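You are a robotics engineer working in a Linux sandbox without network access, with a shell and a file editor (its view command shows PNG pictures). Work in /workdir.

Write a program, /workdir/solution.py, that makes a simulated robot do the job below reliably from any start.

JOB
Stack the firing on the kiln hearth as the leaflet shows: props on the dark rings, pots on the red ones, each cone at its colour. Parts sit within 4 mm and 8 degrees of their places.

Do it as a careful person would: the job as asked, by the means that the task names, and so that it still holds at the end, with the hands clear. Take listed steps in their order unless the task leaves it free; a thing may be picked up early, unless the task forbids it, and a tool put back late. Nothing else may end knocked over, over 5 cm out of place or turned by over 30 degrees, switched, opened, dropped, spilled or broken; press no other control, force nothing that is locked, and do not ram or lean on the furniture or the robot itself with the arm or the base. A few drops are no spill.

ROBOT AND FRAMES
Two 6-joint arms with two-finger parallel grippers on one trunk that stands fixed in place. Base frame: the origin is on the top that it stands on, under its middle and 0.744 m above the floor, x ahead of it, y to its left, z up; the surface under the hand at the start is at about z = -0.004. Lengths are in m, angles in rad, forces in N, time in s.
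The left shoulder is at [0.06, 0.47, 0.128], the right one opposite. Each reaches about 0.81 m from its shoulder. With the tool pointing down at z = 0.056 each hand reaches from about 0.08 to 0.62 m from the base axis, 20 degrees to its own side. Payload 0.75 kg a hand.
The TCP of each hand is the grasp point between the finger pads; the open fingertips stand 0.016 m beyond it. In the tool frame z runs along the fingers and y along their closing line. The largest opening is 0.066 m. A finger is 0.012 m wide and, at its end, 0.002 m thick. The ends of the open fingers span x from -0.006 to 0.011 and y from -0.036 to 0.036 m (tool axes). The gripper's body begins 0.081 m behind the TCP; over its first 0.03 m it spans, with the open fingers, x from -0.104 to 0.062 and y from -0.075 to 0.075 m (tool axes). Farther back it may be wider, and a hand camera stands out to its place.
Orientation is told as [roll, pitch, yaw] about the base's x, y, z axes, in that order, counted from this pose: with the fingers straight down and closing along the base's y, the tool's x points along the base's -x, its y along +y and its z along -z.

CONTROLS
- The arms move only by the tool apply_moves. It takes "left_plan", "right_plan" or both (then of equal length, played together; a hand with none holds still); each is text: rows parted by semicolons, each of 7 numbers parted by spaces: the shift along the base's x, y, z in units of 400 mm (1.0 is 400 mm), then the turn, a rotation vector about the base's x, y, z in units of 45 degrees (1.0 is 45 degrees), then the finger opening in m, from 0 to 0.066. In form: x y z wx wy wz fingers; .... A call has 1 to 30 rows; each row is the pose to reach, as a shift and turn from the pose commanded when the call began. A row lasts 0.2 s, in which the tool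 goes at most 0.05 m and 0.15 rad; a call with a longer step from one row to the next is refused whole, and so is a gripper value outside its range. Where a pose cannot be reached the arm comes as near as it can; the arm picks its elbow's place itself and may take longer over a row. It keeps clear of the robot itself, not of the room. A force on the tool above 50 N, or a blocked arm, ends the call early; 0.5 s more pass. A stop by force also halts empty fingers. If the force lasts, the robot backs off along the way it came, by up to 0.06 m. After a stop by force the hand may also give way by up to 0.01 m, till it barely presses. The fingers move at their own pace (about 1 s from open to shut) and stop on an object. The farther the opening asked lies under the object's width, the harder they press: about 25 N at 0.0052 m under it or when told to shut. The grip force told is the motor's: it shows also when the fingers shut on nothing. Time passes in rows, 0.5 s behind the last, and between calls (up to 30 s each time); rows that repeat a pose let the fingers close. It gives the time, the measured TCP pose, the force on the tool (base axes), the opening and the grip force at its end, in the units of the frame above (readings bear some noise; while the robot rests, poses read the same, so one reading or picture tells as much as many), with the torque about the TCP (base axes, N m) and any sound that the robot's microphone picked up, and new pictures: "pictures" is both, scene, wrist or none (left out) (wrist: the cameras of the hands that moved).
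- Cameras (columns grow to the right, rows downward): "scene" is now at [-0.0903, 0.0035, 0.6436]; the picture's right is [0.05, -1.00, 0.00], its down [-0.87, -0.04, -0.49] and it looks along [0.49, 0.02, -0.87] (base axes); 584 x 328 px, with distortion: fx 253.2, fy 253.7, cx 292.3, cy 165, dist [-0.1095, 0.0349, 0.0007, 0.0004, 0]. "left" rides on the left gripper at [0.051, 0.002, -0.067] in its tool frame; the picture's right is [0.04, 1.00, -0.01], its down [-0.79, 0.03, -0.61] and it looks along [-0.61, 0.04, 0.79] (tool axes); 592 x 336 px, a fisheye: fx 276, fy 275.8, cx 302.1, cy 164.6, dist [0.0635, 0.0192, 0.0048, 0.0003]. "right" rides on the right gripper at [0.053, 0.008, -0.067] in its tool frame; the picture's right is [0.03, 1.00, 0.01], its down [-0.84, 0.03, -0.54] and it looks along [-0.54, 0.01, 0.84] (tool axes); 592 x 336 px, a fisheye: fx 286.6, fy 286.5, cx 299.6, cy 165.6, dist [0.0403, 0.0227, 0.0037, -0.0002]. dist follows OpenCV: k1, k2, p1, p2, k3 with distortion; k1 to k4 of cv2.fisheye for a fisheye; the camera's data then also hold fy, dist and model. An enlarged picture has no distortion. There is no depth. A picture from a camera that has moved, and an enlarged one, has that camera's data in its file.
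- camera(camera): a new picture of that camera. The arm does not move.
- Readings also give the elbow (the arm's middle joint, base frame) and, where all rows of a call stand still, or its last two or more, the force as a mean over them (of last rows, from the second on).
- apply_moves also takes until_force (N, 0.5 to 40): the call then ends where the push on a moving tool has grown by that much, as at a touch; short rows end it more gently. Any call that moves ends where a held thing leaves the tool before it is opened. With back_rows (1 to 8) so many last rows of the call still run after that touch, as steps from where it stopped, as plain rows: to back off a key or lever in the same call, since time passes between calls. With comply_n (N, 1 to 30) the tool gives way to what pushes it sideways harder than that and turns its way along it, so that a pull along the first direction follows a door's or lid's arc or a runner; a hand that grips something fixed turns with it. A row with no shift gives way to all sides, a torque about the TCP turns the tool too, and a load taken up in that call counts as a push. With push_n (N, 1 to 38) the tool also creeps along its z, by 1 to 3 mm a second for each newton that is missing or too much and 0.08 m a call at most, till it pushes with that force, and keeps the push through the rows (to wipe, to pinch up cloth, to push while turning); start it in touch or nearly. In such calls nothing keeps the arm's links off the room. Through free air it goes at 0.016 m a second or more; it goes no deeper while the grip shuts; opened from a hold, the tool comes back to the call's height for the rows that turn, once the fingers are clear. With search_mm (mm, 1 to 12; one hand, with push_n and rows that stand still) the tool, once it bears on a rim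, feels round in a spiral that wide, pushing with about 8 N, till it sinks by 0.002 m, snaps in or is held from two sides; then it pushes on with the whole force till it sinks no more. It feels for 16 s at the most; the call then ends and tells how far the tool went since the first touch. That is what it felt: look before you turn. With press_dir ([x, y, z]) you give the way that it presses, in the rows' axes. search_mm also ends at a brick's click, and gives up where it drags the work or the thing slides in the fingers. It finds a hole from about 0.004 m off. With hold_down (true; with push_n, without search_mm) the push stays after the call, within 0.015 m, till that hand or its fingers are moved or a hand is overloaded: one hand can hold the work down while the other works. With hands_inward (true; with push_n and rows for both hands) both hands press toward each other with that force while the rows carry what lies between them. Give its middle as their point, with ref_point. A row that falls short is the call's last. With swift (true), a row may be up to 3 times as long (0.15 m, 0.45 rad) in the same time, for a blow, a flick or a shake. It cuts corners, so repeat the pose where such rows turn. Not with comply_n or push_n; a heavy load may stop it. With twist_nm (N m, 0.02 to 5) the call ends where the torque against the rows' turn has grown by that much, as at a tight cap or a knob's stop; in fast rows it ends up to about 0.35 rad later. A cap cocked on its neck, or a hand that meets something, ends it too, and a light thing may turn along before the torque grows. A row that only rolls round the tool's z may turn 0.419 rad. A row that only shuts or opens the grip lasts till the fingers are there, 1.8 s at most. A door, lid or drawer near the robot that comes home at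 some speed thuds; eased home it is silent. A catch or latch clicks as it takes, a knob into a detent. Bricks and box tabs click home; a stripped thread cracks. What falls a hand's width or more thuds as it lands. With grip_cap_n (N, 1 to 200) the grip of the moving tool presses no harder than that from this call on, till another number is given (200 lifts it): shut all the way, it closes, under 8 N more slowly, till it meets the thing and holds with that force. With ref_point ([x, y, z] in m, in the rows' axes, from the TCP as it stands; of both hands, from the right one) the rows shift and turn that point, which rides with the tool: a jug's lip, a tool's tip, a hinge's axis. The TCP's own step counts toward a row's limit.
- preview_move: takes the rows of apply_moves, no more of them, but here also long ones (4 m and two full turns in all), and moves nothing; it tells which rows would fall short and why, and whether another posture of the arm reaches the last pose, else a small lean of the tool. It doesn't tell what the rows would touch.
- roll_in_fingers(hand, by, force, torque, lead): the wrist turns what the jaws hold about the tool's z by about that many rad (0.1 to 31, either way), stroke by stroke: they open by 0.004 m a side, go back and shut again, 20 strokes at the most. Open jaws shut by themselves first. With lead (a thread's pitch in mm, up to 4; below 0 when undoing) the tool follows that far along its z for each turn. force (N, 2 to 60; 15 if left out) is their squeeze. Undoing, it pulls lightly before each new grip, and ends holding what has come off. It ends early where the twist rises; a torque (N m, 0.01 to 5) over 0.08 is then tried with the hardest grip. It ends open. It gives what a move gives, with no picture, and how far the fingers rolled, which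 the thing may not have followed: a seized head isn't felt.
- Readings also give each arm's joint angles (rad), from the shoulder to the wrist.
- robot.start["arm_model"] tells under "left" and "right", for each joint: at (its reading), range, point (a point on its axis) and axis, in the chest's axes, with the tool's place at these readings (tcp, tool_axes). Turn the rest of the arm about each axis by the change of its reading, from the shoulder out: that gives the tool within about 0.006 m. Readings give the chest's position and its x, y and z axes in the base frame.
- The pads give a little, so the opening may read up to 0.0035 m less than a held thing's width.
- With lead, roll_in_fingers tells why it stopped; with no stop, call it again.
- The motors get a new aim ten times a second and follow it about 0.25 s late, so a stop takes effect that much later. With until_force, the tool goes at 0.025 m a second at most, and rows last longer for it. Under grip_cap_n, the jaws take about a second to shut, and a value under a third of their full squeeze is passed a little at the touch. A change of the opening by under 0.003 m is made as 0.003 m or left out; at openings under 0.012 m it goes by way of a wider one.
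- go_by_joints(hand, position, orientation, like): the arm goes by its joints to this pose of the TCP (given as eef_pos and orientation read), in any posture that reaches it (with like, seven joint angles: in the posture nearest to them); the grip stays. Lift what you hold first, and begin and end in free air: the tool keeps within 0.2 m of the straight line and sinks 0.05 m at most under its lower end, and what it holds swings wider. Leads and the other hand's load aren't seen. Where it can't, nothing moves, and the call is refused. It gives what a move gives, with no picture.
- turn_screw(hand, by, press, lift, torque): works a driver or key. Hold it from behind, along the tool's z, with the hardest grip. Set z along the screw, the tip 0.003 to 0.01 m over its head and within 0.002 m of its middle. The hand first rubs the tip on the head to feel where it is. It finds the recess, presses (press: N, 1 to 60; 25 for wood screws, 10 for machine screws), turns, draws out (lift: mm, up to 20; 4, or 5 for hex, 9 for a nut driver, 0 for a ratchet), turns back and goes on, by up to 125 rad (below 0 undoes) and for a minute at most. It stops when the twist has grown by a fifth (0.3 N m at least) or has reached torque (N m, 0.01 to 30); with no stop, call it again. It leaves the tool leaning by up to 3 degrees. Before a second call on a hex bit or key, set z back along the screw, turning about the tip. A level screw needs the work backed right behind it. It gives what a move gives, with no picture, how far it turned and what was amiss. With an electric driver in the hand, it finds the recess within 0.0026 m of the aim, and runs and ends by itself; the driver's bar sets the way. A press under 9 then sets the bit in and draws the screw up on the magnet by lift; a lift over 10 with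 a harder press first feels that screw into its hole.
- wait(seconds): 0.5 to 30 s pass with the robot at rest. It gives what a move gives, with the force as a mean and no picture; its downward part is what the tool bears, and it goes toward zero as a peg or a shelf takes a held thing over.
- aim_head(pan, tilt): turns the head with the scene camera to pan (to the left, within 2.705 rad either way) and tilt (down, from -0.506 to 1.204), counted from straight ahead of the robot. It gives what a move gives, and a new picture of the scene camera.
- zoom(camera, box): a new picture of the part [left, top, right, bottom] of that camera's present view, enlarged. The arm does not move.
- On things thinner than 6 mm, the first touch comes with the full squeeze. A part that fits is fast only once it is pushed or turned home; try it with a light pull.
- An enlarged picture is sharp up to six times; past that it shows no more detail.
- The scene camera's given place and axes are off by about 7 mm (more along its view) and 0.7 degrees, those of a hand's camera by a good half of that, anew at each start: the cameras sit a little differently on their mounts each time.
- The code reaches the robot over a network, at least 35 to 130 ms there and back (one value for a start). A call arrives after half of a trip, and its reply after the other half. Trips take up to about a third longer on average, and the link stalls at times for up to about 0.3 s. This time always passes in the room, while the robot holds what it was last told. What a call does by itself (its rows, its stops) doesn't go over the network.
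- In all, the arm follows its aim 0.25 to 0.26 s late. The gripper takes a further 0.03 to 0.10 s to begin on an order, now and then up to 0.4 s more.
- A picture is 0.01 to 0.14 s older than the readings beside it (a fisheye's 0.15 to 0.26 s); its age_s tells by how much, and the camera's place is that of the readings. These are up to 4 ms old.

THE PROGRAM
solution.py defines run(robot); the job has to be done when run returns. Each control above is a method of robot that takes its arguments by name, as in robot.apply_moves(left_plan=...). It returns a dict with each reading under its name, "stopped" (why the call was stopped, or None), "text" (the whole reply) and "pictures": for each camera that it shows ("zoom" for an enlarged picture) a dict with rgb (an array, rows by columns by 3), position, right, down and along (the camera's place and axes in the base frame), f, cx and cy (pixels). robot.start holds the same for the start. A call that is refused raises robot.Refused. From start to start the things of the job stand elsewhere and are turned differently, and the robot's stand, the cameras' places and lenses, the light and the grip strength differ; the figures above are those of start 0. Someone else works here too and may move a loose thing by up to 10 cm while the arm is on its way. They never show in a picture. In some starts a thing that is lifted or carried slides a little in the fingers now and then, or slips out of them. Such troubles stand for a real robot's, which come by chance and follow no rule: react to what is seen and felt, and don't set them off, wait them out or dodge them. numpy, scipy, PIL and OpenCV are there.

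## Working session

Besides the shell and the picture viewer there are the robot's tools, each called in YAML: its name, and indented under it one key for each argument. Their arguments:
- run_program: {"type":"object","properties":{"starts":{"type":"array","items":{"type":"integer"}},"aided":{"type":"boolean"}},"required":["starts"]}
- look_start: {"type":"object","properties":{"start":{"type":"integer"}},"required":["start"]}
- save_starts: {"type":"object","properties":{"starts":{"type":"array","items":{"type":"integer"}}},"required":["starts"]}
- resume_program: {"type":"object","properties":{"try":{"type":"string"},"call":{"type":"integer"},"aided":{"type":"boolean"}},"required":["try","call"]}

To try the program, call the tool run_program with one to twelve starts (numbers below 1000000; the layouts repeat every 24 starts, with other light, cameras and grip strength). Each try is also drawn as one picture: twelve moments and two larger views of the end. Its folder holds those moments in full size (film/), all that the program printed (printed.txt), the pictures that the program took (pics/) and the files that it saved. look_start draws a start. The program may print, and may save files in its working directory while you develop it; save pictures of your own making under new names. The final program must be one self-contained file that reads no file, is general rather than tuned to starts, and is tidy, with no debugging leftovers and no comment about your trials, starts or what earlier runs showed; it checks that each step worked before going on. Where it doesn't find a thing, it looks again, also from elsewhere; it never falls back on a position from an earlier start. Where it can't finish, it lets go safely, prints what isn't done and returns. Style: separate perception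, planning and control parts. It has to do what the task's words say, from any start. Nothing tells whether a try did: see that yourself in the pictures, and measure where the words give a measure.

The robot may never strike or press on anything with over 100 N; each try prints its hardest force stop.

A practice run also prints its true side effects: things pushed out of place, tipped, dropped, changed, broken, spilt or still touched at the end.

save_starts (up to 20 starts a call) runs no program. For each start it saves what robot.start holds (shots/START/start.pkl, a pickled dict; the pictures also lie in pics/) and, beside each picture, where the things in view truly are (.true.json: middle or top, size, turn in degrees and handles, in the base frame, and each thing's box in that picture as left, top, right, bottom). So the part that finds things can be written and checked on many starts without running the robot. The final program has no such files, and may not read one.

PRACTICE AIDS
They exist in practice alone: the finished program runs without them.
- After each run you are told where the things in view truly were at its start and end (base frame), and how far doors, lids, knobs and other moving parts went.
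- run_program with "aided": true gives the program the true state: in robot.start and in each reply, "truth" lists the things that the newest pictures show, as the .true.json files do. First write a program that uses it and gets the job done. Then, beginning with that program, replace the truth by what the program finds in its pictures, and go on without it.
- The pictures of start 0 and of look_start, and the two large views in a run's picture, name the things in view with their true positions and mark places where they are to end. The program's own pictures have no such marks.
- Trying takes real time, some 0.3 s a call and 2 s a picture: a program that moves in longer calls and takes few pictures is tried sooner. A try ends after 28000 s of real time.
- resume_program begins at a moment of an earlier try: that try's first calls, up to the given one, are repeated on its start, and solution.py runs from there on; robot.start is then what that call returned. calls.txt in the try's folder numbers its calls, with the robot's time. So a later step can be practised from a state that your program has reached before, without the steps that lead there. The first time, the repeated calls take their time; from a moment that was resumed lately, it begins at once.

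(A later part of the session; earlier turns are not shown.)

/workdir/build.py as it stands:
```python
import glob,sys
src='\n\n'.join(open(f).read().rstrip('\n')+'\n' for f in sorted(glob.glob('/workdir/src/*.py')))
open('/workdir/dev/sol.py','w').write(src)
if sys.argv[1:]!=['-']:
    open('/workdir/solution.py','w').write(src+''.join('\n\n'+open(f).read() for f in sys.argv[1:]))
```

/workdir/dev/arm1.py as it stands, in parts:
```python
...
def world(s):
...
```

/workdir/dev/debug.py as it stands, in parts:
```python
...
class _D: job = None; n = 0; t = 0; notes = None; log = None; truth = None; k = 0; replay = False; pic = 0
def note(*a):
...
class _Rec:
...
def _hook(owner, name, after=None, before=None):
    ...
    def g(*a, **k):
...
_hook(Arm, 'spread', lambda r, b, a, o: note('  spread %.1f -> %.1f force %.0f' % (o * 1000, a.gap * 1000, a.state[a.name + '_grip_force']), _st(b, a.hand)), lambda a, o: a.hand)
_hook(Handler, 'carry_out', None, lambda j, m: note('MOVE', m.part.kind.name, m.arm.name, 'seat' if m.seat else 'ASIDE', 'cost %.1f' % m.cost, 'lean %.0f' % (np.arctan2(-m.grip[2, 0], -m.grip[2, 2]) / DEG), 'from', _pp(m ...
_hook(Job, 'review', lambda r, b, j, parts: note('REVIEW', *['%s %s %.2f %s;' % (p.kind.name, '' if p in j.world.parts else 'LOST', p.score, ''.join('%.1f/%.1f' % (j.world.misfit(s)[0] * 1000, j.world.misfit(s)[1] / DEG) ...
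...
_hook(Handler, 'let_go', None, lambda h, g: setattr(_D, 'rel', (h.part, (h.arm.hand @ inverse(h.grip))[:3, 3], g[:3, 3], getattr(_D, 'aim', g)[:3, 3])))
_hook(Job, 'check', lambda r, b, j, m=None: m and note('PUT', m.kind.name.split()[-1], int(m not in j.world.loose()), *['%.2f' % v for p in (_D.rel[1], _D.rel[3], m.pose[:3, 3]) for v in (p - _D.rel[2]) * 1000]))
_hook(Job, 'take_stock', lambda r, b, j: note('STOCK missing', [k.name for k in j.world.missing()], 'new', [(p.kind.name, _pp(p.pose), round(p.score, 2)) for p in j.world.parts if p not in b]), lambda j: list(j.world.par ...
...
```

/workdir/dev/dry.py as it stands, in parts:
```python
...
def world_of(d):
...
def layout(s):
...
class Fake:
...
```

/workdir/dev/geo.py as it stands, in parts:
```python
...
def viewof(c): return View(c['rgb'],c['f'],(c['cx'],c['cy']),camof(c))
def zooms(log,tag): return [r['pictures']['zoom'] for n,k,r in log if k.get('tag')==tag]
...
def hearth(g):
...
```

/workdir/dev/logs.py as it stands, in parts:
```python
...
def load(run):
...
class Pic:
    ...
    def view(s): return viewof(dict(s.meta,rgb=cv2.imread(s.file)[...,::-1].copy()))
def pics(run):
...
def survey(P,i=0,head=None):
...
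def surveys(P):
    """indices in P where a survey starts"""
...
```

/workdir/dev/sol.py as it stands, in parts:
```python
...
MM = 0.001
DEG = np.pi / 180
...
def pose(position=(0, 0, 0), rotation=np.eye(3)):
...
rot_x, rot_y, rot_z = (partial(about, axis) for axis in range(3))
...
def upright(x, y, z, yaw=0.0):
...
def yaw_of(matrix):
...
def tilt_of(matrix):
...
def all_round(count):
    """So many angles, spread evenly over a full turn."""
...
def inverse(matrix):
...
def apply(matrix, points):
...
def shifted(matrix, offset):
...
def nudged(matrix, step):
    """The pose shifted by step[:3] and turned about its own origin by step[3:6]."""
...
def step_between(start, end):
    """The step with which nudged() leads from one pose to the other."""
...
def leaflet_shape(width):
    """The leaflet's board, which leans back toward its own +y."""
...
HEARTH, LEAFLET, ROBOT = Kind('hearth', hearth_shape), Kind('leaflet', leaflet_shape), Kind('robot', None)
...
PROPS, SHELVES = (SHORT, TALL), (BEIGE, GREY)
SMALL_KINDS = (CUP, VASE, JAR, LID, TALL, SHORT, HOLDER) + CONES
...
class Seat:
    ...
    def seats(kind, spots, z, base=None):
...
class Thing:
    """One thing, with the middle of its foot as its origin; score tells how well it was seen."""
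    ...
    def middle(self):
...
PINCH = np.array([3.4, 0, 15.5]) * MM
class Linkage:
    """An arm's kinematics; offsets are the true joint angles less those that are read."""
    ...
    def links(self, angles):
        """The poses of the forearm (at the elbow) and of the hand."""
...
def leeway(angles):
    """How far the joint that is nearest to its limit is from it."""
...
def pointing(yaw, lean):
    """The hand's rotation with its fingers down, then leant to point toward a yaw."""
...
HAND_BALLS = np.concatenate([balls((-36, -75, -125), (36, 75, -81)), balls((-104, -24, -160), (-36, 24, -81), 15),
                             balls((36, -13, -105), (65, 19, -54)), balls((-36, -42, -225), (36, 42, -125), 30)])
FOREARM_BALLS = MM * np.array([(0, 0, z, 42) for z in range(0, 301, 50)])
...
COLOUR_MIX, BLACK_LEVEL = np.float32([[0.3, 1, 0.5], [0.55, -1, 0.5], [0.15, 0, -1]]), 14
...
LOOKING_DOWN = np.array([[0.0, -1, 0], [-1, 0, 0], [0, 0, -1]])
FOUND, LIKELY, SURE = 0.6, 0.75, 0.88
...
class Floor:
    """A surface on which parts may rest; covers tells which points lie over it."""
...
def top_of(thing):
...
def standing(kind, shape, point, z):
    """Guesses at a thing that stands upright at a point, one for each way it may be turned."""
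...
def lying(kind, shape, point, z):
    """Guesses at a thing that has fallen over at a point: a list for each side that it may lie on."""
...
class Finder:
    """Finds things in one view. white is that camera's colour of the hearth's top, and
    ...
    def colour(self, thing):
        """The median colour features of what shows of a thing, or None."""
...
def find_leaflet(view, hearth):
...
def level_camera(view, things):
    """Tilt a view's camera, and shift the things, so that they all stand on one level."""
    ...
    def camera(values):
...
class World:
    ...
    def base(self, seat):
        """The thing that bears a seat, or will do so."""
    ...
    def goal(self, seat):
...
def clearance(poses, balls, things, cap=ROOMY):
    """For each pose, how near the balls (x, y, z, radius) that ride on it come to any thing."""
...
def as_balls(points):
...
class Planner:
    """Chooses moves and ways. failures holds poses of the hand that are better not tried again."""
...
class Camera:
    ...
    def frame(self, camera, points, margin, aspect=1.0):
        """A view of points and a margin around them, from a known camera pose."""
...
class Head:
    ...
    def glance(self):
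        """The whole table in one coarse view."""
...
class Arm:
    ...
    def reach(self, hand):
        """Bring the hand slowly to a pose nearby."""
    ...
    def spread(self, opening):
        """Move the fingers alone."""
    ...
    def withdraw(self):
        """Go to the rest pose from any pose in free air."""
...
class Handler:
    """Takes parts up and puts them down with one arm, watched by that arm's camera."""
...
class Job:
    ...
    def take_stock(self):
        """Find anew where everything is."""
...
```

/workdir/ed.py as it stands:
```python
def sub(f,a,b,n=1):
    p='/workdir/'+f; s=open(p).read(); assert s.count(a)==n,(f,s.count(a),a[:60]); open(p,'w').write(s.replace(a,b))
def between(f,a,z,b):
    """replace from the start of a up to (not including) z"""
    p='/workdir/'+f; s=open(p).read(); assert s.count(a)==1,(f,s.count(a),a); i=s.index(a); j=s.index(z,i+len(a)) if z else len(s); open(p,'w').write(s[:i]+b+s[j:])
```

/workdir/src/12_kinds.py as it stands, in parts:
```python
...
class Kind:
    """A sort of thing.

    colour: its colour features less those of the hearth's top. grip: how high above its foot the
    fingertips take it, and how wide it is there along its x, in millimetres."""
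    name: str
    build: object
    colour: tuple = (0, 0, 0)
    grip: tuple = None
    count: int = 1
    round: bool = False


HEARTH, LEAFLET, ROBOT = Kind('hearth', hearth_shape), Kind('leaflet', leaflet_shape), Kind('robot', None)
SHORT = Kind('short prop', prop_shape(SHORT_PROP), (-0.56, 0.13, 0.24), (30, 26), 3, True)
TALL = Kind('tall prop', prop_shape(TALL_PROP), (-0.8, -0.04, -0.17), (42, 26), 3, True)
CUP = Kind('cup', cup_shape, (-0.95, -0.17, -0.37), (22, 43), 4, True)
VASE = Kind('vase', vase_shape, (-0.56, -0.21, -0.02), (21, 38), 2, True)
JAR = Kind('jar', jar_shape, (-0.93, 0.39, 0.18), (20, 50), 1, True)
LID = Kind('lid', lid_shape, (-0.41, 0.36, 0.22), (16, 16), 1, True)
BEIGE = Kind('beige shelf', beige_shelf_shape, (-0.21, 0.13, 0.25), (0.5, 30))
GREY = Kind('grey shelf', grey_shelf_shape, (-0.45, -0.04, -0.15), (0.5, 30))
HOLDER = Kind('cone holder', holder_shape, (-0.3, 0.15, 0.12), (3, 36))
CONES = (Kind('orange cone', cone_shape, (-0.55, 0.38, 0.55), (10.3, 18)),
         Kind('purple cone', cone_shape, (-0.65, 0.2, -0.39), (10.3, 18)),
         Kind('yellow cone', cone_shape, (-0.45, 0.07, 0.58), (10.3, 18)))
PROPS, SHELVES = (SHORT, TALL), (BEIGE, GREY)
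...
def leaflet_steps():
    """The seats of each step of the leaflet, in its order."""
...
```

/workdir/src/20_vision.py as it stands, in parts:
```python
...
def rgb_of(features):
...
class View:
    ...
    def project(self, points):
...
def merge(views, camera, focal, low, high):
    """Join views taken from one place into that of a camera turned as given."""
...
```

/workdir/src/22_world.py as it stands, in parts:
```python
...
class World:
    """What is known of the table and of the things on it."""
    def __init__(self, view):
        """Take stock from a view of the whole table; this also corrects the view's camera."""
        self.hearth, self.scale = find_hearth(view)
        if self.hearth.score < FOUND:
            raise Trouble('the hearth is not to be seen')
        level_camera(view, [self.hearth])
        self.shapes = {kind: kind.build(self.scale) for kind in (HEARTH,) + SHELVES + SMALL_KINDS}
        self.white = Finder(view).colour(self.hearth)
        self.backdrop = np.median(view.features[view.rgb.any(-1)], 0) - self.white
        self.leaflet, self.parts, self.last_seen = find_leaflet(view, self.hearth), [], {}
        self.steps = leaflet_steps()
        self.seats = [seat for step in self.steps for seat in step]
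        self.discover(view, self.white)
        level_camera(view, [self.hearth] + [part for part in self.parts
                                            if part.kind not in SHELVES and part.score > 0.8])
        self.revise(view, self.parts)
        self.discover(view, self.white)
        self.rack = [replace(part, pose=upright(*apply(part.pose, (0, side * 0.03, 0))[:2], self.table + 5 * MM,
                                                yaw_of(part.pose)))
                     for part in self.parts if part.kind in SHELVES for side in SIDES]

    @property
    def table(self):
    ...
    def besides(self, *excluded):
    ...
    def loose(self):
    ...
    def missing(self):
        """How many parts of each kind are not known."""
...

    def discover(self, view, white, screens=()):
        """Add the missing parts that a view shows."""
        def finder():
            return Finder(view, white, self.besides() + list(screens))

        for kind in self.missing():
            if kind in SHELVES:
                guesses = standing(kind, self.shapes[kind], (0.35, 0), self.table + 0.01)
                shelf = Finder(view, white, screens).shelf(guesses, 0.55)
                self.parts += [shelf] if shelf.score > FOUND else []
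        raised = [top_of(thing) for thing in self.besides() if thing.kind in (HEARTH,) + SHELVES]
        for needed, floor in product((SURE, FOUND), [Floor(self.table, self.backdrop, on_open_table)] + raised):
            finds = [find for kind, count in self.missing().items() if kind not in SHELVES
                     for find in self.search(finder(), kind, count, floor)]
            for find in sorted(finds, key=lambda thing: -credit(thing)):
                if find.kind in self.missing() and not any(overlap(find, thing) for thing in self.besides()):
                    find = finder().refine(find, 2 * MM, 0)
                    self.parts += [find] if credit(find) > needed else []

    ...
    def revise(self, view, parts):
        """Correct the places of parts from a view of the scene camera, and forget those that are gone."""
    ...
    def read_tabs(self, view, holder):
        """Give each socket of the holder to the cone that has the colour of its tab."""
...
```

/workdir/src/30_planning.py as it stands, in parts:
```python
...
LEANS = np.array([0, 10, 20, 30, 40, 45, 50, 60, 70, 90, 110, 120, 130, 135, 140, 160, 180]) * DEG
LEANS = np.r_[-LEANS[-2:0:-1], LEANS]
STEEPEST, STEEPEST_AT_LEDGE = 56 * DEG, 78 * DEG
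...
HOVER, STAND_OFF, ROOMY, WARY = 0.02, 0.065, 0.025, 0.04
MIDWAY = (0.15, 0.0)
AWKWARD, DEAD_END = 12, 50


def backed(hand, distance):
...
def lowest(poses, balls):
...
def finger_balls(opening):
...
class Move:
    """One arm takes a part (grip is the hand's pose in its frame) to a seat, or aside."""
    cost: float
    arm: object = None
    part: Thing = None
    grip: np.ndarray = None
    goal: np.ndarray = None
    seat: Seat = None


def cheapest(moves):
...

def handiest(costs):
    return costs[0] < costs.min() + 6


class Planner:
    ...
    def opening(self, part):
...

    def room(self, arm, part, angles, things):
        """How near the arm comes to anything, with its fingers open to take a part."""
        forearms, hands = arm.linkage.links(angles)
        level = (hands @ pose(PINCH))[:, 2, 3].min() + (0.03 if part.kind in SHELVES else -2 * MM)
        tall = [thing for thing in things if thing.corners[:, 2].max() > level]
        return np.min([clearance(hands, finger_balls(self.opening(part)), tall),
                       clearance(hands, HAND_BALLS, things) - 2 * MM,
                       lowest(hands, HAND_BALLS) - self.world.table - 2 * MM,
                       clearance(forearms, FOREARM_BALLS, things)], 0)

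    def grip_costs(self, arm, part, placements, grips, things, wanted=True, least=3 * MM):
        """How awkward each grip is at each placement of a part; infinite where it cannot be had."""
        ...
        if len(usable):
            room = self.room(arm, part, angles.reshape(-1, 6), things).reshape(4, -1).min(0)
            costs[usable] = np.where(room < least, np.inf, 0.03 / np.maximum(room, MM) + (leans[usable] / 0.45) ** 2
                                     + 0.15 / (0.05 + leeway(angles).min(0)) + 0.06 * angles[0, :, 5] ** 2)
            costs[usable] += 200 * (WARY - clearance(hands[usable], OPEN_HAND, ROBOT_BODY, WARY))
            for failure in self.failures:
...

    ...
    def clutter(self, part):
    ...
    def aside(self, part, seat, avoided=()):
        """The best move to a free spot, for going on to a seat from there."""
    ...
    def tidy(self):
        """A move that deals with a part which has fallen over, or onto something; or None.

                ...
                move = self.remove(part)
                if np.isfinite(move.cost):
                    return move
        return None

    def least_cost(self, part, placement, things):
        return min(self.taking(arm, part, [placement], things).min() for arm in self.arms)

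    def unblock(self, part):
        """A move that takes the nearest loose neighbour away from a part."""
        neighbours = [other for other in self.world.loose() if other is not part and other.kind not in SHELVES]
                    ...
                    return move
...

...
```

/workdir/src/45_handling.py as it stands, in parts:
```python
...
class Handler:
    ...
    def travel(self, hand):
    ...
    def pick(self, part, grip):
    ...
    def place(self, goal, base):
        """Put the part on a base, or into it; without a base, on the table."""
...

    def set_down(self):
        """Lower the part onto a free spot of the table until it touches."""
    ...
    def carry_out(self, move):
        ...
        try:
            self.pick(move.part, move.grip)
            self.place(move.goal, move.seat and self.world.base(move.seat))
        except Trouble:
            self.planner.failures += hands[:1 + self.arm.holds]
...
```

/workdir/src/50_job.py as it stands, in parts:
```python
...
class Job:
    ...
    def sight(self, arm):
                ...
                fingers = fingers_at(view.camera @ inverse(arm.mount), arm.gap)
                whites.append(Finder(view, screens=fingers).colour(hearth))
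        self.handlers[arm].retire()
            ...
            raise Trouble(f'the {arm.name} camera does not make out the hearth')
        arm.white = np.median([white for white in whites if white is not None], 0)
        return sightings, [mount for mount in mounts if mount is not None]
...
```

```bash
cd /workdir/dev && cat > t27.py <<'EOF'
from logs import *
D=pickle.load(open('/tmp/cols.pkl','rb')); K={k.name:np.array(k.colour,float) for k in (HEARTH,)+SHELVES+SMALL_KINDS}; K0=dict(K)
def light(rows):
    seen=np.array([c for n,c in rows]); own=np.array([K[n] for n,c in rows])
    return np.ma.median(np.ma.masked_where(rgb_of(seen)>246,(seen-own)@inverse(COLOUR_MIX)),0).filled(np.log(300))@COLOUR_MIX
for it in range(3):
    W={s:light(r) for s,r in D.items()}; R={n:np.array([c-W[s] for s,r in D.items() for m,c in r if m==n and rgb_of(c).max()<247]) for n in K}
    K={n:R[n].mean(0)-R['hearth'].mean(0) for n in K}
for n in K: print('%-12s'%n,K0[n],K[n].round(2),'sd',R[n].std(0),'max',np.abs(R[n]-R[n].mean(0)).max(0))
E=np.array([light([x for x in r if x[0] in('hearth','beige shelf','grey shelf')])-W[s] for s,r in D.items()]); print('first estimate sd',E.std(0),np.abs(E).max(0))
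E=np.array(list(W.values())); print('white',E.mean(0),E.std(0),E.min(0),E.max(0))
EOF
python3 t27.py; cat t15.py
```

```text
hearth       [0. 0. 0.] [0. 0. 0.] sd [0.034 0.009 0.02 ] max [0.083 0.021 0.048]
beige shelf  [-0.21  0.13  0.25] [-0.27  0.14  0.27] sd [0.031 0.014 0.041] max [0.065 0.036 0.086]
grey shelf   [-0.45 -0.04 -0.15] [-0.49 -0.03 -0.13] sd [0.04  0.011 0.024] max [0.088 0.019 0.06 ]
cup          [-0.95 -0.17 -0.37] [-0.91 -0.16 -0.35] sd [0.094 0.015 0.036] max [0.236 0.036 0.109]
vase         [-0.56 -0.21 -0.02] [-0.71 -0.18 -0.  ] sd [0.079 0.018 0.032] max [0.205 0.056 0.119]
jar          [-0.93  0.39  0.18] [-1.    0.37  0.19] sd [0.085 0.032 0.039] max [0.195 0.084 0.096]
lid          [-0.41  0.36  0.22] [-0.44  0.37  0.22] sd [0.073 0.032 0.047] max [0.143 0.057 0.099]
tall prop    [-0.8  -0.04 -0.17] [-0.91 -0.02 -0.14] sd [0.098 0.019 0.037] max [0.297 0.051 0.102]
short prop   [-0.56  0.13  0.24] [-0.74  0.15  0.25] sd [0.093 0.021 0.048] max [0.186 0.052 0.142]
cone holder  [-0.3   0.15  0.12] [-0.46  0.17  0.14] sd [0.088 0.02  0.03 ] max [0.159 0.047 0.054]
orange cone  [-0.55  0.38  0.55] [-0.74  0.37  0.52] sd [0.075 0.032 0.097] max [0.233 0.061 0.259]
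purple cone  [-0.65  0.2  -0.39] [-0.81  0.19 -0.33] sd [0.136 0.028 0.041] max [0.395 0.052 0.068]
yellow cone  [-0.45  0.07  0.58] [-0.56  0.07  0.56] sd [0.074 0.019 0.067] max [0.143 0.034 0.155]
first estimate sd [0.025 0.014 0.022] [0.062 0.039 0.053]
white [5.473 0.068 0.178] [0.058 0.045 0.061] [5.375 0.008 0.077] [5.604 0.177 0.313]
from logs import *
for r in sys.argv[1:]:
    if r.isdigit():
        log=pickle.load(open(f'/workdir/runs/007_start{r}/log.pkl','rb')); V=[viewof(c) for c in zooms(log,'tile')]
        c=V[0].camera[:3,3]; M=merge(V,pose(c,LOOKING_DOWN),750,np.array([c[1]-0.7,c[0]-0.85])/c[2],np.array([c[1]+0.66,c[0]+0.1])/c[2])
    else: M=survey(pics(r))
    t=time.time(); w=World(M); print(r,'missing',[k.name for k in w.missing()],'odd',[(p.kind.name,round(p.score,2),round(tilt_of(p.pose)/DEG)) for p in w.parts if p.fallen or p.score<0.8 or p.pose[2,3]>0.03],'%.0fs'%(time.time()-t))
    h=[p for p in w.parts if p.kind is HOLDER][0]; w.read_tabs(M,h); print('   ',[s.kind.name[0] for s in w.steps[-1]], (colour_features(M.sample(M.project(apply(h.pose, np.array([(TAB_X, y, HOLDER_TOP) for _, y in SOCKET_SPOTS]) * MM * w.scale))))-w.white)[:,1:].ravel())
```

```bash
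cd /workdir && cat > /tmp/e6.py <<'EOF'
import sys; sys.path.insert(0,'/workdir')
from ed import *
K='src/12_kinds.py'
for a,b in [("(-0.56, 0.13, 0.24)","(-0.66, 0.15, 0.25)"),("(-0.8, -0.04, -0.17)","(-0.87, -0.02, -0.14)"),("(-0.95, -0.17, -0.37)","(-0.91, -0.16, -0.35)"),("(-0.56, -0.21, -0.02)","(-0.68, -0.18, 0.0)"),
 ("(-0.93, 0.39, 0.18)","(-0.98, 0.37, 0.19)"),("(-0.41, 0.36, 0.22)","(-0.42, 0.37, 0.22)"),("(-0.21, 0.13, 0.25)","(-0.27, 0.14, 0.27)"),("(-0.45, -0.04, -0.15)","(-0.49, -0.03, -0.13)"),
 ("(-0.3, 0.15, 0.12)","(-0.33, 0.16, 0.14)"),("(-0.55, 0.38, 0.55)","(-0.68, 0.37, 0.52)"),("(-0.65, 0.2, -0.39)","(-0.77, 0.19, -0.34)"),("(-0.45, 0.07, 0.58)","(-0.53, 0.07, 0.56)")]: sub(K,a,b)
sub(K,"colour: its colour features less those of the hearth's top.","colour: its colour features less those of the hearth's white top.")
W='src/22_world.py'
between(W,"        self.white = Finder(view).colour(self.hearth)","        self.rack = [",'''        self.leaflet, self.parts, self.last_seen = find_leaflet(view, self.hearth), [], {}
        self.steps = leaflet_steps()
        self.seats = [seat for step in self.steps for seat in step]
        self.discover_shelves(Finder(view))
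        self.judge_light(view)
        self.discover(view, self.white)
        level_camera(view, [self.hearth] + [part for part in self.parts
                                            if part.kind not in SHELVES and part.score > 0.8])
        self.judge_light(view)
        self.revise(view, self.parts)
        self.discover(view, self.white)
''')
sub(W,'''        for kind in self.missing():
            if kind in SHELVES:
                guesses = standing(kind, self.shapes[kind], (0.35, 0), self.table + 0.01)
                shelf = Finder(view, white, screens).shelf(guesses, 0.55)
                self.parts += [shelf] if shelf.score > FOUND else []
''','''        self.discover_shelves(Finder(view, white, screens))
''')
sub(W,'''    def discover(self, view, white, screens=()):''','''    def judge_light(self, view):
        """Learn the scene camera's white, and the colour of the table."""
        self.white = Finder(view).light([self.hearth] + self.parts)
        self.backdrop = np.median(view.features[view.rgb.any(-1)], 0) - self.white

    def discover_shelves(self, finder):
        for kind in self.missing():
            if kind in SHELVES:
                shelf = finder.shelf(standing(kind, self.shapes[kind], (0.35, 0), self.table + 0.01), 0.55)
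                self.parts += [shelf] if shelf.score > FOUND else []

    def discover(self, view, white, screens=()):''')
J='src/50_job.py'
sub(J,"whites.append(Finder(view, screens=fingers).colour(hearth))","whites.append(Finder(view, screens=[hearth] + fingers).light([hearth] + self.world.parts))")
sub(J,"np.median([white for white in whites if white is not None], 0)","np.median(whites, 0)")
EOF
python3 /tmp/e6.py && python3 build.py - && cd dev && cat > t15.py <<'EOF'
from logs import *
for r in sys.argv[1:]:
    r=os.path.basename(r)
    if r.isdigit():
        log=pickle.load(open(f'/workdir/runs/007_start{r}/log.pkl','rb')); V=[viewof(c) for c in zooms(log,'tile')]
        c=V[0].camera[:3,3]; M=merge(V,pose(c,LOOKING_DOWN),750,np.array([c[1]-0.7,c[0]-0.85])/c[2],np.array([c[1]+0.66,c[0]+0.1])/c[2])
    else: M=survey(pics(r))
    t=time.time(); w=World(M); [w.read_tabs(M,p) for p in w.parts if p.kind is HOLDER]
    print(r,'missing',[k.name for k in w.missing()],'odd',[(p.kind.name,float(round(p.score,2)),round(tilt_of(p.pose)/DEG)) for p in w.parts if p.fallen or p.score<0.8 or p.pose[2,3]>0.03],''.join(s.kind.name[0] for s in w.steps[-1]),'%.0fs'%(time.time()-t),flush=True)
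EOF
export OMP_NUM_THREADS=1; (python3 t15.py ../runs/025_* ../runs/023_* 0 1 2 3 4 > /tmp/a.txt 2>&1 & python3 t15.py ../runs/021_* 5 6 7 8 9 10 11 > /tmp/b.txt 2>&1; wait; cat /tmp/a.txt /tmp/b.txt)
```

```text
Still running in the background as job /tmp/bash_jobs.1000/607d06459ce0 (pid 8191).
```

```bash
cat /tmp/a.txt /tmp/b.txt; ps aux | grep t15 | head -3
```

```text
025_start72 missing [] odd [('tall prop', 0.8, 0)] opy 89s
025_start75 missing [] odd [] opy 70s
025_start77 missing [] odd [('yellow cone', 0.79, 0)] opy 63s
025_start80 missing [] odd [('lid', 0.7900000214576721, 0)] opy 143s
023_start48 missing [] odd [] opy 21s
023_start49 missing [] odd [] opy 104s
023_start51 missing [] odd [('lid', 0.78, 0)] opy 37s
023_start52 missing [] odd [] opy 18s
021_start26 missing [] odd [] opy 8s
021_start29 missing [] odd [('tall prop', 0.8, 0), ('yellow cone', 0.76, 0)] opy 101s
021_start30 missing [] odd [] opy 49s
021_start31 missing [] odd [] opy 94s
021_start32 missing [] odd [] opy 157s
agent     8219  0.0  0.0   4320  2680 ?        S    18:36   0:00 grep t15
```

```bash
cd /workdir && pkill -f t15.py; cat > /tmp/e7.py <<'EOF'
import sys; sys.path.insert(0,'/workdir')
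from ed import *
W='src/22_world.py'
sub(W,'''        raised = [top_of(thing) for thing in self.besides() if thing.kind in (HEARTH,) + SHELVES]
        for needed, floor in product((SURE, FOUND), [Floor(self.table, self.backdrop, on_open_table)] + raised):
''','''        floors = [Floor(self.table, self.backdrop, on_open_table)]
        floors += [top_of(thing) for thing in self.besides() if thing.kind in (HEARTH,) + SHELVES]
        for needed, floor in [(SURE, floors[0]), *product((LIKELY, FOUND), floors)]:
''')
EOF
python3 /tmp/e7.py && python3 build.py - && cd dev && cat > t28.py <<'EOF'
from logs import *
L=load(sys.argv[1]); w=world_of(L[-1][4]); arms=[Fake('left',1),Fake('right',-1)]; P=Planner(w,arms)
for p in w.loose():
    print(p.kind.name,p.middle,tilt_of(p.pose)/DEG,'axis',p.pose[:3,2],'down',-p.pose[2,:3],'gap',clearance(p.pose[None],as_balls(p.shape.skin),w.besides(*w.loose()),0.2))
print(w.hearth.pose[:3,3],yaw_of(w.hearth.pose)/DEG)
Q=pics(sys.argv[1]); v=survey(Q,surveys(Q)[-1],L[-1][4]['head']); c=v.project(w.loose()[-1].middle).astype(int); cv2.imwrite('/tmp/s.png',v.rgb[max(c[1]-250,0):c[1]+150,c[0]-300:c[0]+300,::-1])
EOF
python3 t28.py 025_start72
```

```text
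yellow cone [ 0.255 -0.377  0.025] 0.0 axis [ 0. -0.  1.] down [-0.  0. -1.] gap [0.11]
purple cone [ 0.263 -0.043  0.004] 89.71442455947968 axis [-0.037 -0.999  0.005] down [ 0.19   0.982 -0.005] gap [0.013]
[ 0.371  0.068 -0.004] -87.97158561249061
```

View /tmp/s.png

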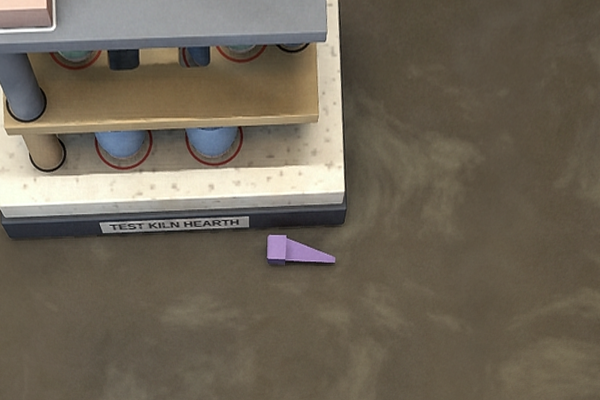

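```bash
cd /workdir && cat > /tmp/e8.py <<'EOF'
import sys; sys.path.insert(0,'/workdir')
from ed import *
P='src/30_planning.py'
sub(P,"AWKWARD, DEAD_END = 12, 50\n","AWKWARD, DEAD_END = 12, 50\nPUSH_LENGTH, PUSH_HEIGHT, PUSH_OPENING = 0.06, 6 * MM, 4 * MM\n")
sub(P,'''    """One arm takes a part (grip is the hand's pose in its frame) to a seat, or aside."""''',
      '''    """One arm takes a part to a seat or aside, or pushes it; grip is the hand's pose in the part's frame."""''')
sub(P,"    seat: Seat = None\n","    seat: Seat = None\n    pushing: bool = False\n")
between(P,"    def room(self, arm, part, angles, things):","    def grip_costs(",'''    def room(self, arm, angles, opening, things, spared=-2 * MM):
        """How near the arm comes to anything along ways of joint angles, which run down the first axis.

        The fingers are not kept off things that end less than spared above their tips."""
        forearms, hands = arm.linkage.links(angles.reshape(-1, 6))
        level = (hands @ pose(PINCH))[:, 2, 3].min() + spared
        tall = [thing for thing in things if thing.corners[:, 2].max() > level]
        gaps = [clearance(hands, finger_balls(opening), tall), clearance(hands, HAND_BALLS, things) - 2 * MM,
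                lowest(hands, HAND_BALLS) - self.world.table - 2 * MM, clearance(forearms, FOREARM_BALLS, things)]
        return np.reshape(gaps, (-1, angles.shape[1])).min(0)

''')
sub(P,'''            room = self.room(arm, part, angles.reshape(-1, 6), things).reshape(4, -1).min(0)
            costs[usable] = np.where(room < least, np.inf, 0.03 / np.maximum(room, MM) + (leans[usable] / 0.45) ** 2
                                     + 0.15 / (0.05 + leeway(angles).min(0)) + 0.06 * angles[0, :, 5] ** 2)
''','''            room = self.room(arm, angles, self.opening(part), things, 0.03 if part.kind in SHELVES else -2 * MM)
            costs[usable] = np.where(room < least, np.inf, awkwardness(angles, room, leans[usable]))
''')
sub(P,'''def handiest(costs):''','''def awkwardness(angles, room, leans):
    """A cost for little room, for a leaning hand and for joints that come near their limits."""
    cramp = 0.15 / (0.05 + leeway(angles).min(0).clip(0)) + 0.06 * angles[0, :, 5] ** 2
    return 0.03 / np.maximum(room, MM) + (leans / 0.45) ** 2 + cramp


def handiest(costs):''')
sub(P,'''    def unblock(self, part):
        """A move that takes the nearest loose neighbour away from a part."""''','''    def pushes(self, part, way):
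        """For each arm, the best move in which its shut fingers push a part in a direction."""
        things, corners = self.world.besides(part), part.corners
        ahead = shifted(part.pose, np.outer([0, 0.25, 0.5, 1, 2, 3], PUSH_LENGTH * way))
        gaps = clearance(ahead, as_balls(part.shape.skin), self.clutter(part), 0.08)
        if gaps[:4].min() < min(gaps[0], 0.01) - 2 * MM:
            return []
        rear, run_up = ((part.middle - corners) @ way).max(), 0.01 + 0.3 * np.ptp(corners[:, 2])
        start = np.r_[part.middle[:2], corners[:, 2].min() + PUSH_HEIGHT] - (rear + run_up) * way
        stroke, (yaws, leans) = (run_up + PUSH_LENGTH) * way, np.transpose(list(product(all_round(12), LEANS)))
        yaws, leans = yaws[np.abs(leans) < STEEPEST], leans[np.abs(leans) < STEEPEST]
        hands = pose(np.linspace(start, start + stroke, 4)[:, None], pointing(yaws, leans)) @ pose(-PINCH)
        moves = []
        for arm in self.arms:
            angles = arm.linkage.angles(np.r_[backed(hands[:1], STAND_OFF), hands, backed(hands[-1:], STAND_OFF)])
            room = np.minimum(self.room(arm, angles, PUSH_OPENING, things),
                              self.room(arm, angles[:2], PUSH_OPENING, [part]) + 2 * MM)
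            usable = (room > 3 * MM) & (leeway(angles).min(0) > 0)
            costs = np.where(usable, awkwardness(angles, room, leans) + 300 * (0.08 - gaps.mean()), np.inf)
            grip = inverse(part.pose) @ hands[0, costs.argmin()]
            moves.append(Move(costs.min(), arm, part, grip, shifted(part.pose, stroke), pushing=True))
        return moves

    def unblock(self, part):
        """A move that takes the nearest loose neighbour away from a part, or else pushes it into the open."""''')
sub(P,'''                if np.isfinite(move.cost):
                    return move
        return Move(np.inf)
''','''                if np.isfinite(move.cost):
                    return move
        stuck = part in self.world.loose() and np.isinf(self.least_cost(part, part.pose, self.world.besides(part)))
        return cheapest(move for way in rot_z(all_round(24))[..., 0] if stuck for move in self.pushes(part, way))
''')
H='src/45_handling.py'
sub(H,'''    def set_down(self):''','''    def push(self, start, end):
        """Run the shut fingers from one pose of the hand to another."""
        self.arm.spread(PUSH_OPENING)
        self.travel(backed(start, STAND_OFF))
        self.close_in = True
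        for share in (0, 0.5, 1):
            self.arm.reach(nudged(start, share * step_between(start, end)))

    def set_down(self):''')
sub(H,'''            self.pick(move.part, move.grip)
            self.place(move.goal, move.seat and self.world.base(move.seat))
''','''            if move.pushing:
                self.push(*hands)
            else:
                self.pick(move.part, move.grip)
                self.place(move.goal, move.seat and self.world.base(move.seat))
''')
EOF
python3 /tmp/e8.py && python3 build.py - && cd dev && cat > t29.py <<'EOF'
"""parts lying against the hearth, planner only"""
from logs import *
rng=np.random.default_rng(int(sys.argv[1]))
for trial in range(int(sys.argv[2])):
    s=rng.choice([0,1,2,3,4,5,6,7,8,10,11]); w=layout(s); i=rng.choice([i for i,x in enumerate(w.seats) if x.kind not in SHELVES+(HOLDER,)])
    for seat in w.seats[:i]: [p for p in w.loose() if p.kind is seat.kind][0].pose=w.goal(seat)
    p=[p for p in w.loose() if p.kind is w.seats[i].kind][0]
    while True:
        S=lying(p.kind,p.shape,w.hearth.middle+rng.uniform(-1,1,size=3)*0.2,w.table); S=[x for x in S if tilt_of(x[0].pose)<150*DEG]; g=S[rng.integers(len(S))][rng.integers(24)]
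        if clearance(g.pose[None],as_balls(p.shape.skin),w.besides(p)+w.rack)>0 and clearance(g.pose[None],as_balls(p.shape.skin),[w.hearth])<0.015: break
    p.pose=g.pose; arms=[Fake('left',1),Fake('right',-1)]; P=Planner(w,arms); out=[]; t0=tilt_of(p.pose)/DEG; at=apply(inverse(w.hearth.pose),p.middle)[:2]
    for k in range(9):
        mv=P.tidy()
        if mv is None: break
        out.append('%s%s%.0f>%.0f'%('P'*mv.pushing,'' if mv.part is p else 'u',mv.cost,tilt_of(mv.goal)/DEG)); mv.part.pose=mv.goal if 50*DEG<tilt_of(mv.goal)<(170 if p.kind in PROPS else 200)*DEG else upright(*mv.goal[:2,3],w.table if mv.goal[2,3]<0.1 else mv.goal[2,3],yaw_of(mv.goal))
    print('FAIL' if p.fallen else 'ok  ',s,p.kind.name,'%.0f'%t0,at,*out,flush=True)
EOF
export OMP_NUM_THREADS=1; (timeout 500 python3 t29.py 1 16 > /tmp/a.txt 2>&1 & timeout 500 python3 t29.py 2 16 > /tmp/b.txt 2>&1; wait; cat /tmp/a.txt /tmp/b.txt)
```

```text
ok   5 tall prop 90 [-0.158 -0.007] P23>90 15>0
ok   6 purple cone 97 [-0.172  0.058] P26>97 20>97 11>0 8>0
ok   10 short prop 90 [-0.106  0.12 ] P23>90 20>90 11>0
ok   6 cup 88 [-0.154 -0.127] 22>88 10>0
ok   3 tall prop 90 [-0.128 -0.11 ] 11>180
ok   2 lid 138 [0.184 0.055] 12>53 6>0
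ok   5 tall prop 90 [ 0.163 -0.056] u8>0 P19>90 11>180
ok   2 vase 103 [ 0.054 -0.135] 17>18
ok   0 cup 88 [-0.002 -0.103] u9>0 P28>88 20>88 11>0
ok   5 tall prop 90 [-0.111 -0.115] u6>0 12>0
ok   11 purple cone 97 [ 0.065 -0.115] 18>0 9>0
ok   11 short prop 90 [ 0.077 -0.109] 20>180
ok   4 short prop 90 [ 0.169 -0.043] 19>90 11>0
ok   10 cup 73 [ 0.151 -0.124] 13>0
ok   6 cup 88 [0.071 0.134] 22>88 10>0
ok   8 cup 73 [0.058 0.114] u25>0 u11>0 P25>73 26>73 8>0
ok   10 cup 73 [0.058 0.129] 15>0
ok   1 lid 90 [-0.115 -0.132] 13>0
ok   2 yellow cone 90 [ 0.035 -0.137] 32>90 18>0 10>0
ok   10 yellow cone 90 [-0.186 -0.095] 25>0 9>0
ok   11 cup 88 [0.172 0.007] 16>88 10>0
ok   5 short prop 90 [-0.019 -0.119] 22>90 11>0
ok   6 orange cone 90 [-0.195 -0.083] 17>90 10>0 7>0
FAIL 8 vase 89 [-0.015  0.108] u23>0
ok   10 cup 88 [-0.143 -0.129] 21>88 10>0
ok   0 short prop 90 [ 0.177 -0.003] 17>90 10>0
ok   0 cup 73 [ 0.173 -0.001] 9>0
FAIL 10 tall prop 90 [-0.057  0.116] P24>90
ok   7 tall prop 90 [0.181 0.065] 12>180
ok   8 vase 103 [-0.007  0.12 ] 24>103 14>18
ok   7 cup 73 [0.064 0.107] P27>73 16>73 7>0
ok   1 short prop 90 [ 0.184 -0.101] 26>90 13>180
```

```bash
cd /workdir && cat > dev/mkresume.py <<'EOF'
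"""mkresume.py run call -> dev/resume.py (goes after debug.py): starts from the world as known at that call; arms must be at rest"""
from logs import *
import base64,zlib
L=load(sys.argv[1]); sn=[x[4] for x in L if x[4] and x[0]<=int(sys.argv[2])][-1]
for a in sn['arms']: a.pop('state')
open('/workdir/dev/resume.py','w').write('''import base64 as _b, zlib as _z
def _restore(j):
    d = _pk.loads(_z.decompress(_b.b64decode(%r))); K = {k.name: k for k in SHELVES + SMALL_KINDS}
    w = j.world = World.__new__(World); w.scale = d['scale']; w.white = d['white']; w.backdrop = d['backdrop']; w.shapes = {k: k.build(w.scale) for k in (HEARTH,) + SHELVES + SMALL_KINDS}
    w.hearth = Thing(HEARTH, w.shapes[HEARTH], d['hearth']); w.leaflet = Thing(LEAFLET, leaflet_shape(d['leaflet'][0]), d['leaflet'][1])
    w.parts = [Thing(K[n], w.shapes[K[n]], T, s) for n, T, s in d['parts']]; w.rack = [Thing(K[n], w.shapes[K[n]], T) for n, T in d['rack']]
    w.last_seen = {}; w.steps = leaflet_steps(); w.seats = [s for st in w.steps for s in st]
    j.head.pose = d['head']; j.head.downward = inverse(j.head.pose) @ pose(j.head.pose[:3, 3], LOOKING_DOWN)
    for a, x in zip(j.arms, d['arms']): a.linkage, a.mount, a.white = Linkage(x['shoulder'], x['offsets']), x['mount'], x['white']; a.withdraw()
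    j.glance = j.head.glance(); j.planner = Planner(w, j.arms); j.handlers = {a: Handler(a, w, j.planner) for a in j.arms}
Job.look_around = _restore; Job.calibrate = lambda j: j.take_stock()
'''%base64.b64encode(zlib.compress(pickle.dumps(sn))))
EOF
cd dev && python3 mkresume.py 025_start72 750 && cd .. && python3 build.py dev/debug.py dev/resume.py
```

```text
(no output)
```

resume_program:
  try: "025_start72"
  call: 750
  aided: true

```text
start 72: the program ran to its end; ended at 1157 s after 0 calls; force stops 0; side effects: none; picture: runs/029_start72/film.png
truly, at the start (base frame, m): short prop middle [0.198, 0.061, 0.02], turned 98.0 degrees; short prop middle [0.236, 0.036, 0.02], turned -59.0 degrees; short prop middle [0.118, 0.022, 0.02], turned -133.0 degrees; tall prop middle [0.442, -0.166, 0.028], turned -154.0 degrees; tall prop middle [0.474, -0.128, 0.028], turned -32.0 degrees; tall prop middle [0.099, -0.026, 0.028], turned -21.0 degrees; beige kiln shelf middle [0.278, 0.381, 0.014], turned -83.0 degrees; grey kiln shelf middle [0.434, 0.373, 0.014], turned -83.0 degrees; tasting cup middle [0.503, -0.066, 0.015], turned 156.0 degrees; tasting cup middle [0.534, -0.202, 0.015], turned 167.0 degrees; tasting cup middle [0.068, -0.137, 0.015], turned 74.0 degrees; tasting cup middle [0.25, -0.086, 0.015], turned 20.0 degrees; bud vase middle [0.157, 0.332, 0.023], turned -69.0 degrees; bud vase middle [0.503, -0.336, 0.023], turned -155.0 degrees; salt jar middle [0.355, -0.283, 0.014], turned 102.0 degrees; salt jar lid middle [0.294, -0.169, 0.009], turned 72.0 degrees
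truly, at the end (base frame, m): short prop middle [0.407, 0.169, 0.063], turned 83.0 degrees; short prop middle [0.321, 0.167, 0.063], turned 25.0 degrees; short prop middle [0.371, -0.03, 0.063], turned -43.0 degrees; tall prop middle [0.32, 0.166, 0.128], turned -174.0 degrees; tall prop middle [0.372, -0.031, 0.128], turned -23.0 degrees; beige kiln shelf middle [0.367, 0.069, 0.092], turned -88.0 degrees; grey kiln shelf middle [0.368, 0.069, 0.165], turned -88.0 degrees; tasting cup middle [0.333, 0.032, 0.058], turned 132.0 degrees; tasting cup middle [0.333, 0.105, 0.058], turned 170.0 degrees; tasting cup middle [0.405, 0.033, 0.058], turned -36.0 degrees; tasting cup middle [0.401, 0.106, 0.058], turned -31.0 degrees; bud vase middle [0.365, 0.13, 0.124], turned -96.0 degrees; bud vase middle [0.371, 0.008, 0.123], turned 116.0 degrees; salt jar middle [0.371, -0.003, 0.188], turned 73.0 degrees; salt jar lid middle [0.371, -0.004, 0.213], turned 6.0 degrees; cone plaque middle [0.366, 0.146, 0.176], turned -88.0 degrees
CRASH ot, 'scene')
                                     ~~~~~~^^^^^^^^^^^^^^^^
  File "solution.py", line 1693, in __init__
    self.robot, self.name, self.lens = robot, name, robot.start['pictures'][name]
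                                                    ~~~~~~~~~~~~~~~~~~~~~~~^^^^^^
KeyError: 'scene'

calls 0 cpu 1
```

```bash
cd /workdir && python3 - <<'EOF'
from ed import *
sub('dev/mkresume.py',"Job.look_around = _restore;","""def _cams(j, robot): robot.start = dict(robot.start, pictures={c: robot.camera(camera=c)['pictures'][c] for c in ('scene', 'left', 'right')})
_hook(Job, '__init__', None, _cams)
Job.look_around = _restore;""")
EOF
cd dev && python3 mkresume.py 025_start72 750 && cd .. && python3 build.py dev/debug.py dev/resume.py
```

```text
(no output)
```

resume_program:
  try: "025_start72"
  call: 750
  aided: true

```text
start 72: the program ran to its end; ended at 1208 s after 42 calls; force stops 0; side effects: none; picture: runs/030_start72/film.png
truly, at the start (base frame, m): short prop middle [0.198, 0.061, 0.02], turned 98.0 degrees; short prop middle [0.236, 0.036, 0.02], turned -59.0 degrees; short prop middle [0.118, 0.022, 0.02], turned -133.0 degrees; tall prop middle [0.442, -0.166, 0.028], turned -154.0 degrees; tall prop middle [0.474, -0.128, 0.028], turned -32.0 degrees; tall prop middle [0.099, -0.026, 0.028], turned -21.0 degrees; beige kiln shelf middle [0.278, 0.381, 0.014], turned -83.0 degrees; grey kiln shelf middle [0.434, 0.373, 0.014], turned -83.0 degrees; tasting cup middle [0.503, -0.066, 0.015], turned 156.0 degrees; tasting cup middle [0.534, -0.202, 0.015], turned 167.0 degrees; tasting cup middle [0.068, -0.137, 0.015], turned 74.0 degrees; tasting cup middle [0.25, -0.086, 0.015], turned 20.0 degrees; bud vase middle [0.157, 0.332, 0.023], turned -69.0 degrees; bud vase middle [0.503, -0.336, 0.023], turned -155.0 degrees; salt jar middle [0.355, -0.283, 0.014], turned 102.0 degrees; salt jar lid middle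 [0.294, -0.169, 0.009], turned 72.0 degrees
truly, at the end (base frame, m): short prop middle [0.407, 0.169, 0.063], turned 83.0 degrees; short prop middle [0.321, 0.167, 0.063], turned 25.0 degrees; short prop middle [0.371, -0.03, 0.063], turned -43.0 degrees; tall prop middle [0.32, 0.166, 0.128], turned -174.0 degrees; tall prop middle [0.372, -0.031, 0.128], turned -23.0 degrees; tall prop middle [0.406, 0.17, 0.128], turned -159.0 degrees; beige kiln shelf middle [0.367, 0.069, 0.092], turned -88.0 degrees; grey kiln shelf middle [0.368, 0.069, 0.165], turned -88.0 degrees; tasting cup middle [0.333, 0.032, 0.058], turned 132.0 degrees; tasting cup middle [0.333, 0.105, 0.058], turned 170.0 degrees; tasting cup middle [0.405, 0.033, 0.058], turned -36.0 degrees; tasting cup middle [0.401, 0.106, 0.058], turned -31.0 degrees; bud vase middle [0.365, 0.13, 0.124], turned -96.0 degrees; bud vase middle [0.371, 0.008, 0.123], turned 116.0 degrees; salt jar middle [0.371, -0.003, 0.188], turned 73.0 degrees; salt jar lid middle [0.371, -0.004, 0.213], turned 6.0 degrees
CRASH %.2f' % v for p in (_D.rel[1], _D.rel[3], m.pose[:3, 3]) for v in (p - _D.rel[2]) * 1000]))
                                                                                                                                                 ^^^^^^
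AttributeError: type object '_D' has no attribute 'rel'

calls 42 cpu 17
```

```bash
cd /workdir && python3 - <<'EOF'
from ed import *
sub('dev/debug.py',"m=None: m and note('PUT'","m=None: m and hasattr(_D, 'rel') and _D.rel[0] is m and note('PUT'")
sub('dev/debug.py',"'seat' if m.seat else 'ASIDE'","'seat' if m.seat else 'PUSH' if m.pushing else 'ASIDE'")
EOF
python3 build.py dev/debug.py dev/resume.py; cut -c1-170 runs/030_start72/notes.txt | head -16
```

```text
[16 t1159 c3] REVIEW grey shelf  0.89 1.8/0.5; jar  0.90 1.6/0.0; cone holder  0.94 1.2/0.4; lid  0.88 0.8/0.0; orange cone  0.88 0.5/0.7;
[17 t1159 c3] STOCK missing [] new []
[17 t1159 c9] MOVE purple cone right ASIDE cost 18.4 lean 62 from [264.4 -13.9   3.9] yaw 178 tilt 90 to [264.4 -89.7   3.9] yaw 178 tilt 90
[18 t1170 c9]   spread 4.0 -> 4.7 force 0 [ 0.5 -0.6  0.3] [-0.4 -0.1  0.1]
[20 t1178 c10]     glide 497mm [-0.7 -0.1 -1.2] at [221. -26. 175.] gap 4.7
[21 t1180 c10]     glide 103mm [-2.  -1.8 -1.8] at [231.   0.  75.] gap 4.7
[22 t1182 c10]     glide 64mm [-0.5 -0.7 -0.3] at [254.   1.  15.] gap 4.7
[23 t1184 c10]     glide 37mm [-0.7  0.5 -0.9] at [254. -35.  14.] gap 4.7
[24 t1186 c10]     glide 38mm [ 0.8 -0.4 -1.1] at [256. -74.  14.] gap 4.7
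[25 t1188 c10]     glide 20mm [-0.5  0.4  1.1] at [249. -74.  34.] gap 4.7
[26 t1190 c10]     glide 44mm [-0.   0.3  1.1] at [234. -74.  76.] gap 4.7
[27 t1192 c10]     glide 30mm [-1.1  1.6  0.2] at [232. -72. 107.] gap 4.7
[29 t1200 c10]     glide 467mm [ 0.2  1.3 -0.7] at [ 300. -499.  279.] gap 4.7
[29 t1200 c10] FORGET purple cone [264.4 -13.9   3.9] yaw 178 tilt 90
[30 t1200 c10] REVIEW grey shelf  0.89 1.7/0.5; jar  0.92 1.5/0.0; cone holder  0.94 1.2/0.4; lid  0.90 0.8/0.0; orange cone  0.89 0.5/0.7;
[41 t1200 c12] REVIEW grey shelf  0.89 1.7/0.5; jar  0.92 1.5/0.0; cone holder  0.94 1.2/0.4; lid  0.89 0.8/0.0; orange cone  0.90 0.5/0.7;
```

resume_program:
  try: "025_start72"
  call: 750
  aided: true

```text
start 72: the program ran to its end; ended at 1471 s after 209 calls; force stops 0; side effects: none; picture: runs/031_start72/film.png
truly, at the start (base frame, m): short prop middle [0.198, 0.061, 0.02], turned 98.0 degrees; short prop middle [0.236, 0.036, 0.02], turned -59.0 degrees; short prop middle [0.118, 0.022, 0.02], turned -133.0 degrees; tall prop middle [0.442, -0.166, 0.028], turned -154.0 degrees; tall prop middle [0.474, -0.128, 0.028], turned -32.0 degrees; tall prop middle [0.099, -0.026, 0.028], turned -21.0 degrees; beige kiln shelf middle [0.278, 0.381, 0.014], turned -83.0 degrees; grey kiln shelf middle [0.434, 0.373, 0.014], turned -83.0 degrees; tasting cup middle [0.503, -0.066, 0.015], turned 156.0 degrees; tasting cup middle [0.534, -0.202, 0.015], turned 167.0 degrees; tasting cup middle [0.068, -0.137, 0.015], turned 74.0 degrees; tasting cup middle [0.25, -0.086, 0.015], turned 20.0 degrees; bud vase middle [0.157, 0.332, 0.023], turned -69.0 degrees; bud vase middle [0.503, -0.336, 0.023], turned -155.0 degrees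; salt jar middle [0.355, -0.283, 0.014], turned 102.0 degrees; salt jar lid middle [0.294, -0.169, 0.009], turned 72.0 degrees
truly, at the end (base frame, m): short prop middle [0.407, 0.169, 0.063], turned 83.0 degrees; short prop middle [0.321, 0.167, 0.063], turned 25.0 degrees; short prop middle [0.371, -0.03, 0.063], turned -43.0 degrees; tall prop middle [0.32, 0.166, 0.128], turned -174.0 degrees; tall prop middle [0.372, -0.031, 0.128], turned -23.0 degrees; tall prop middle [0.406, 0.17, 0.128], turned -159.0 degrees; beige kiln shelf middle [0.367, 0.069, 0.092], turned -88.0 degrees; grey kiln shelf middle [0.368, 0.069, 0.165], turned -88.0 degrees; tasting cup middle [0.333, 0.032, 0.058], turned 132.0 degrees; tasting cup middle [0.333, 0.105, 0.058], turned 170.0 degrees; tasting cup middle [0.405, 0.033, 0.058], turned -36.0 degrees; tasting cup middle [0.401, 0.106, 0.058], turned -31.0 degrees; bud vase middle [0.365, 0.13, 0.123], turned -96.0 degrees; bud vase middle [0.371, 0.008, 0.123], turned 116.0 degrees; salt jar middle [0.371, -0.003, 0.188], turned 73.0 degrees; salt jar lid middle [0.371, -0.004, 0.213], turned 6.0 degrees
The firing is stacked.
calls 209 cpu 33
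```

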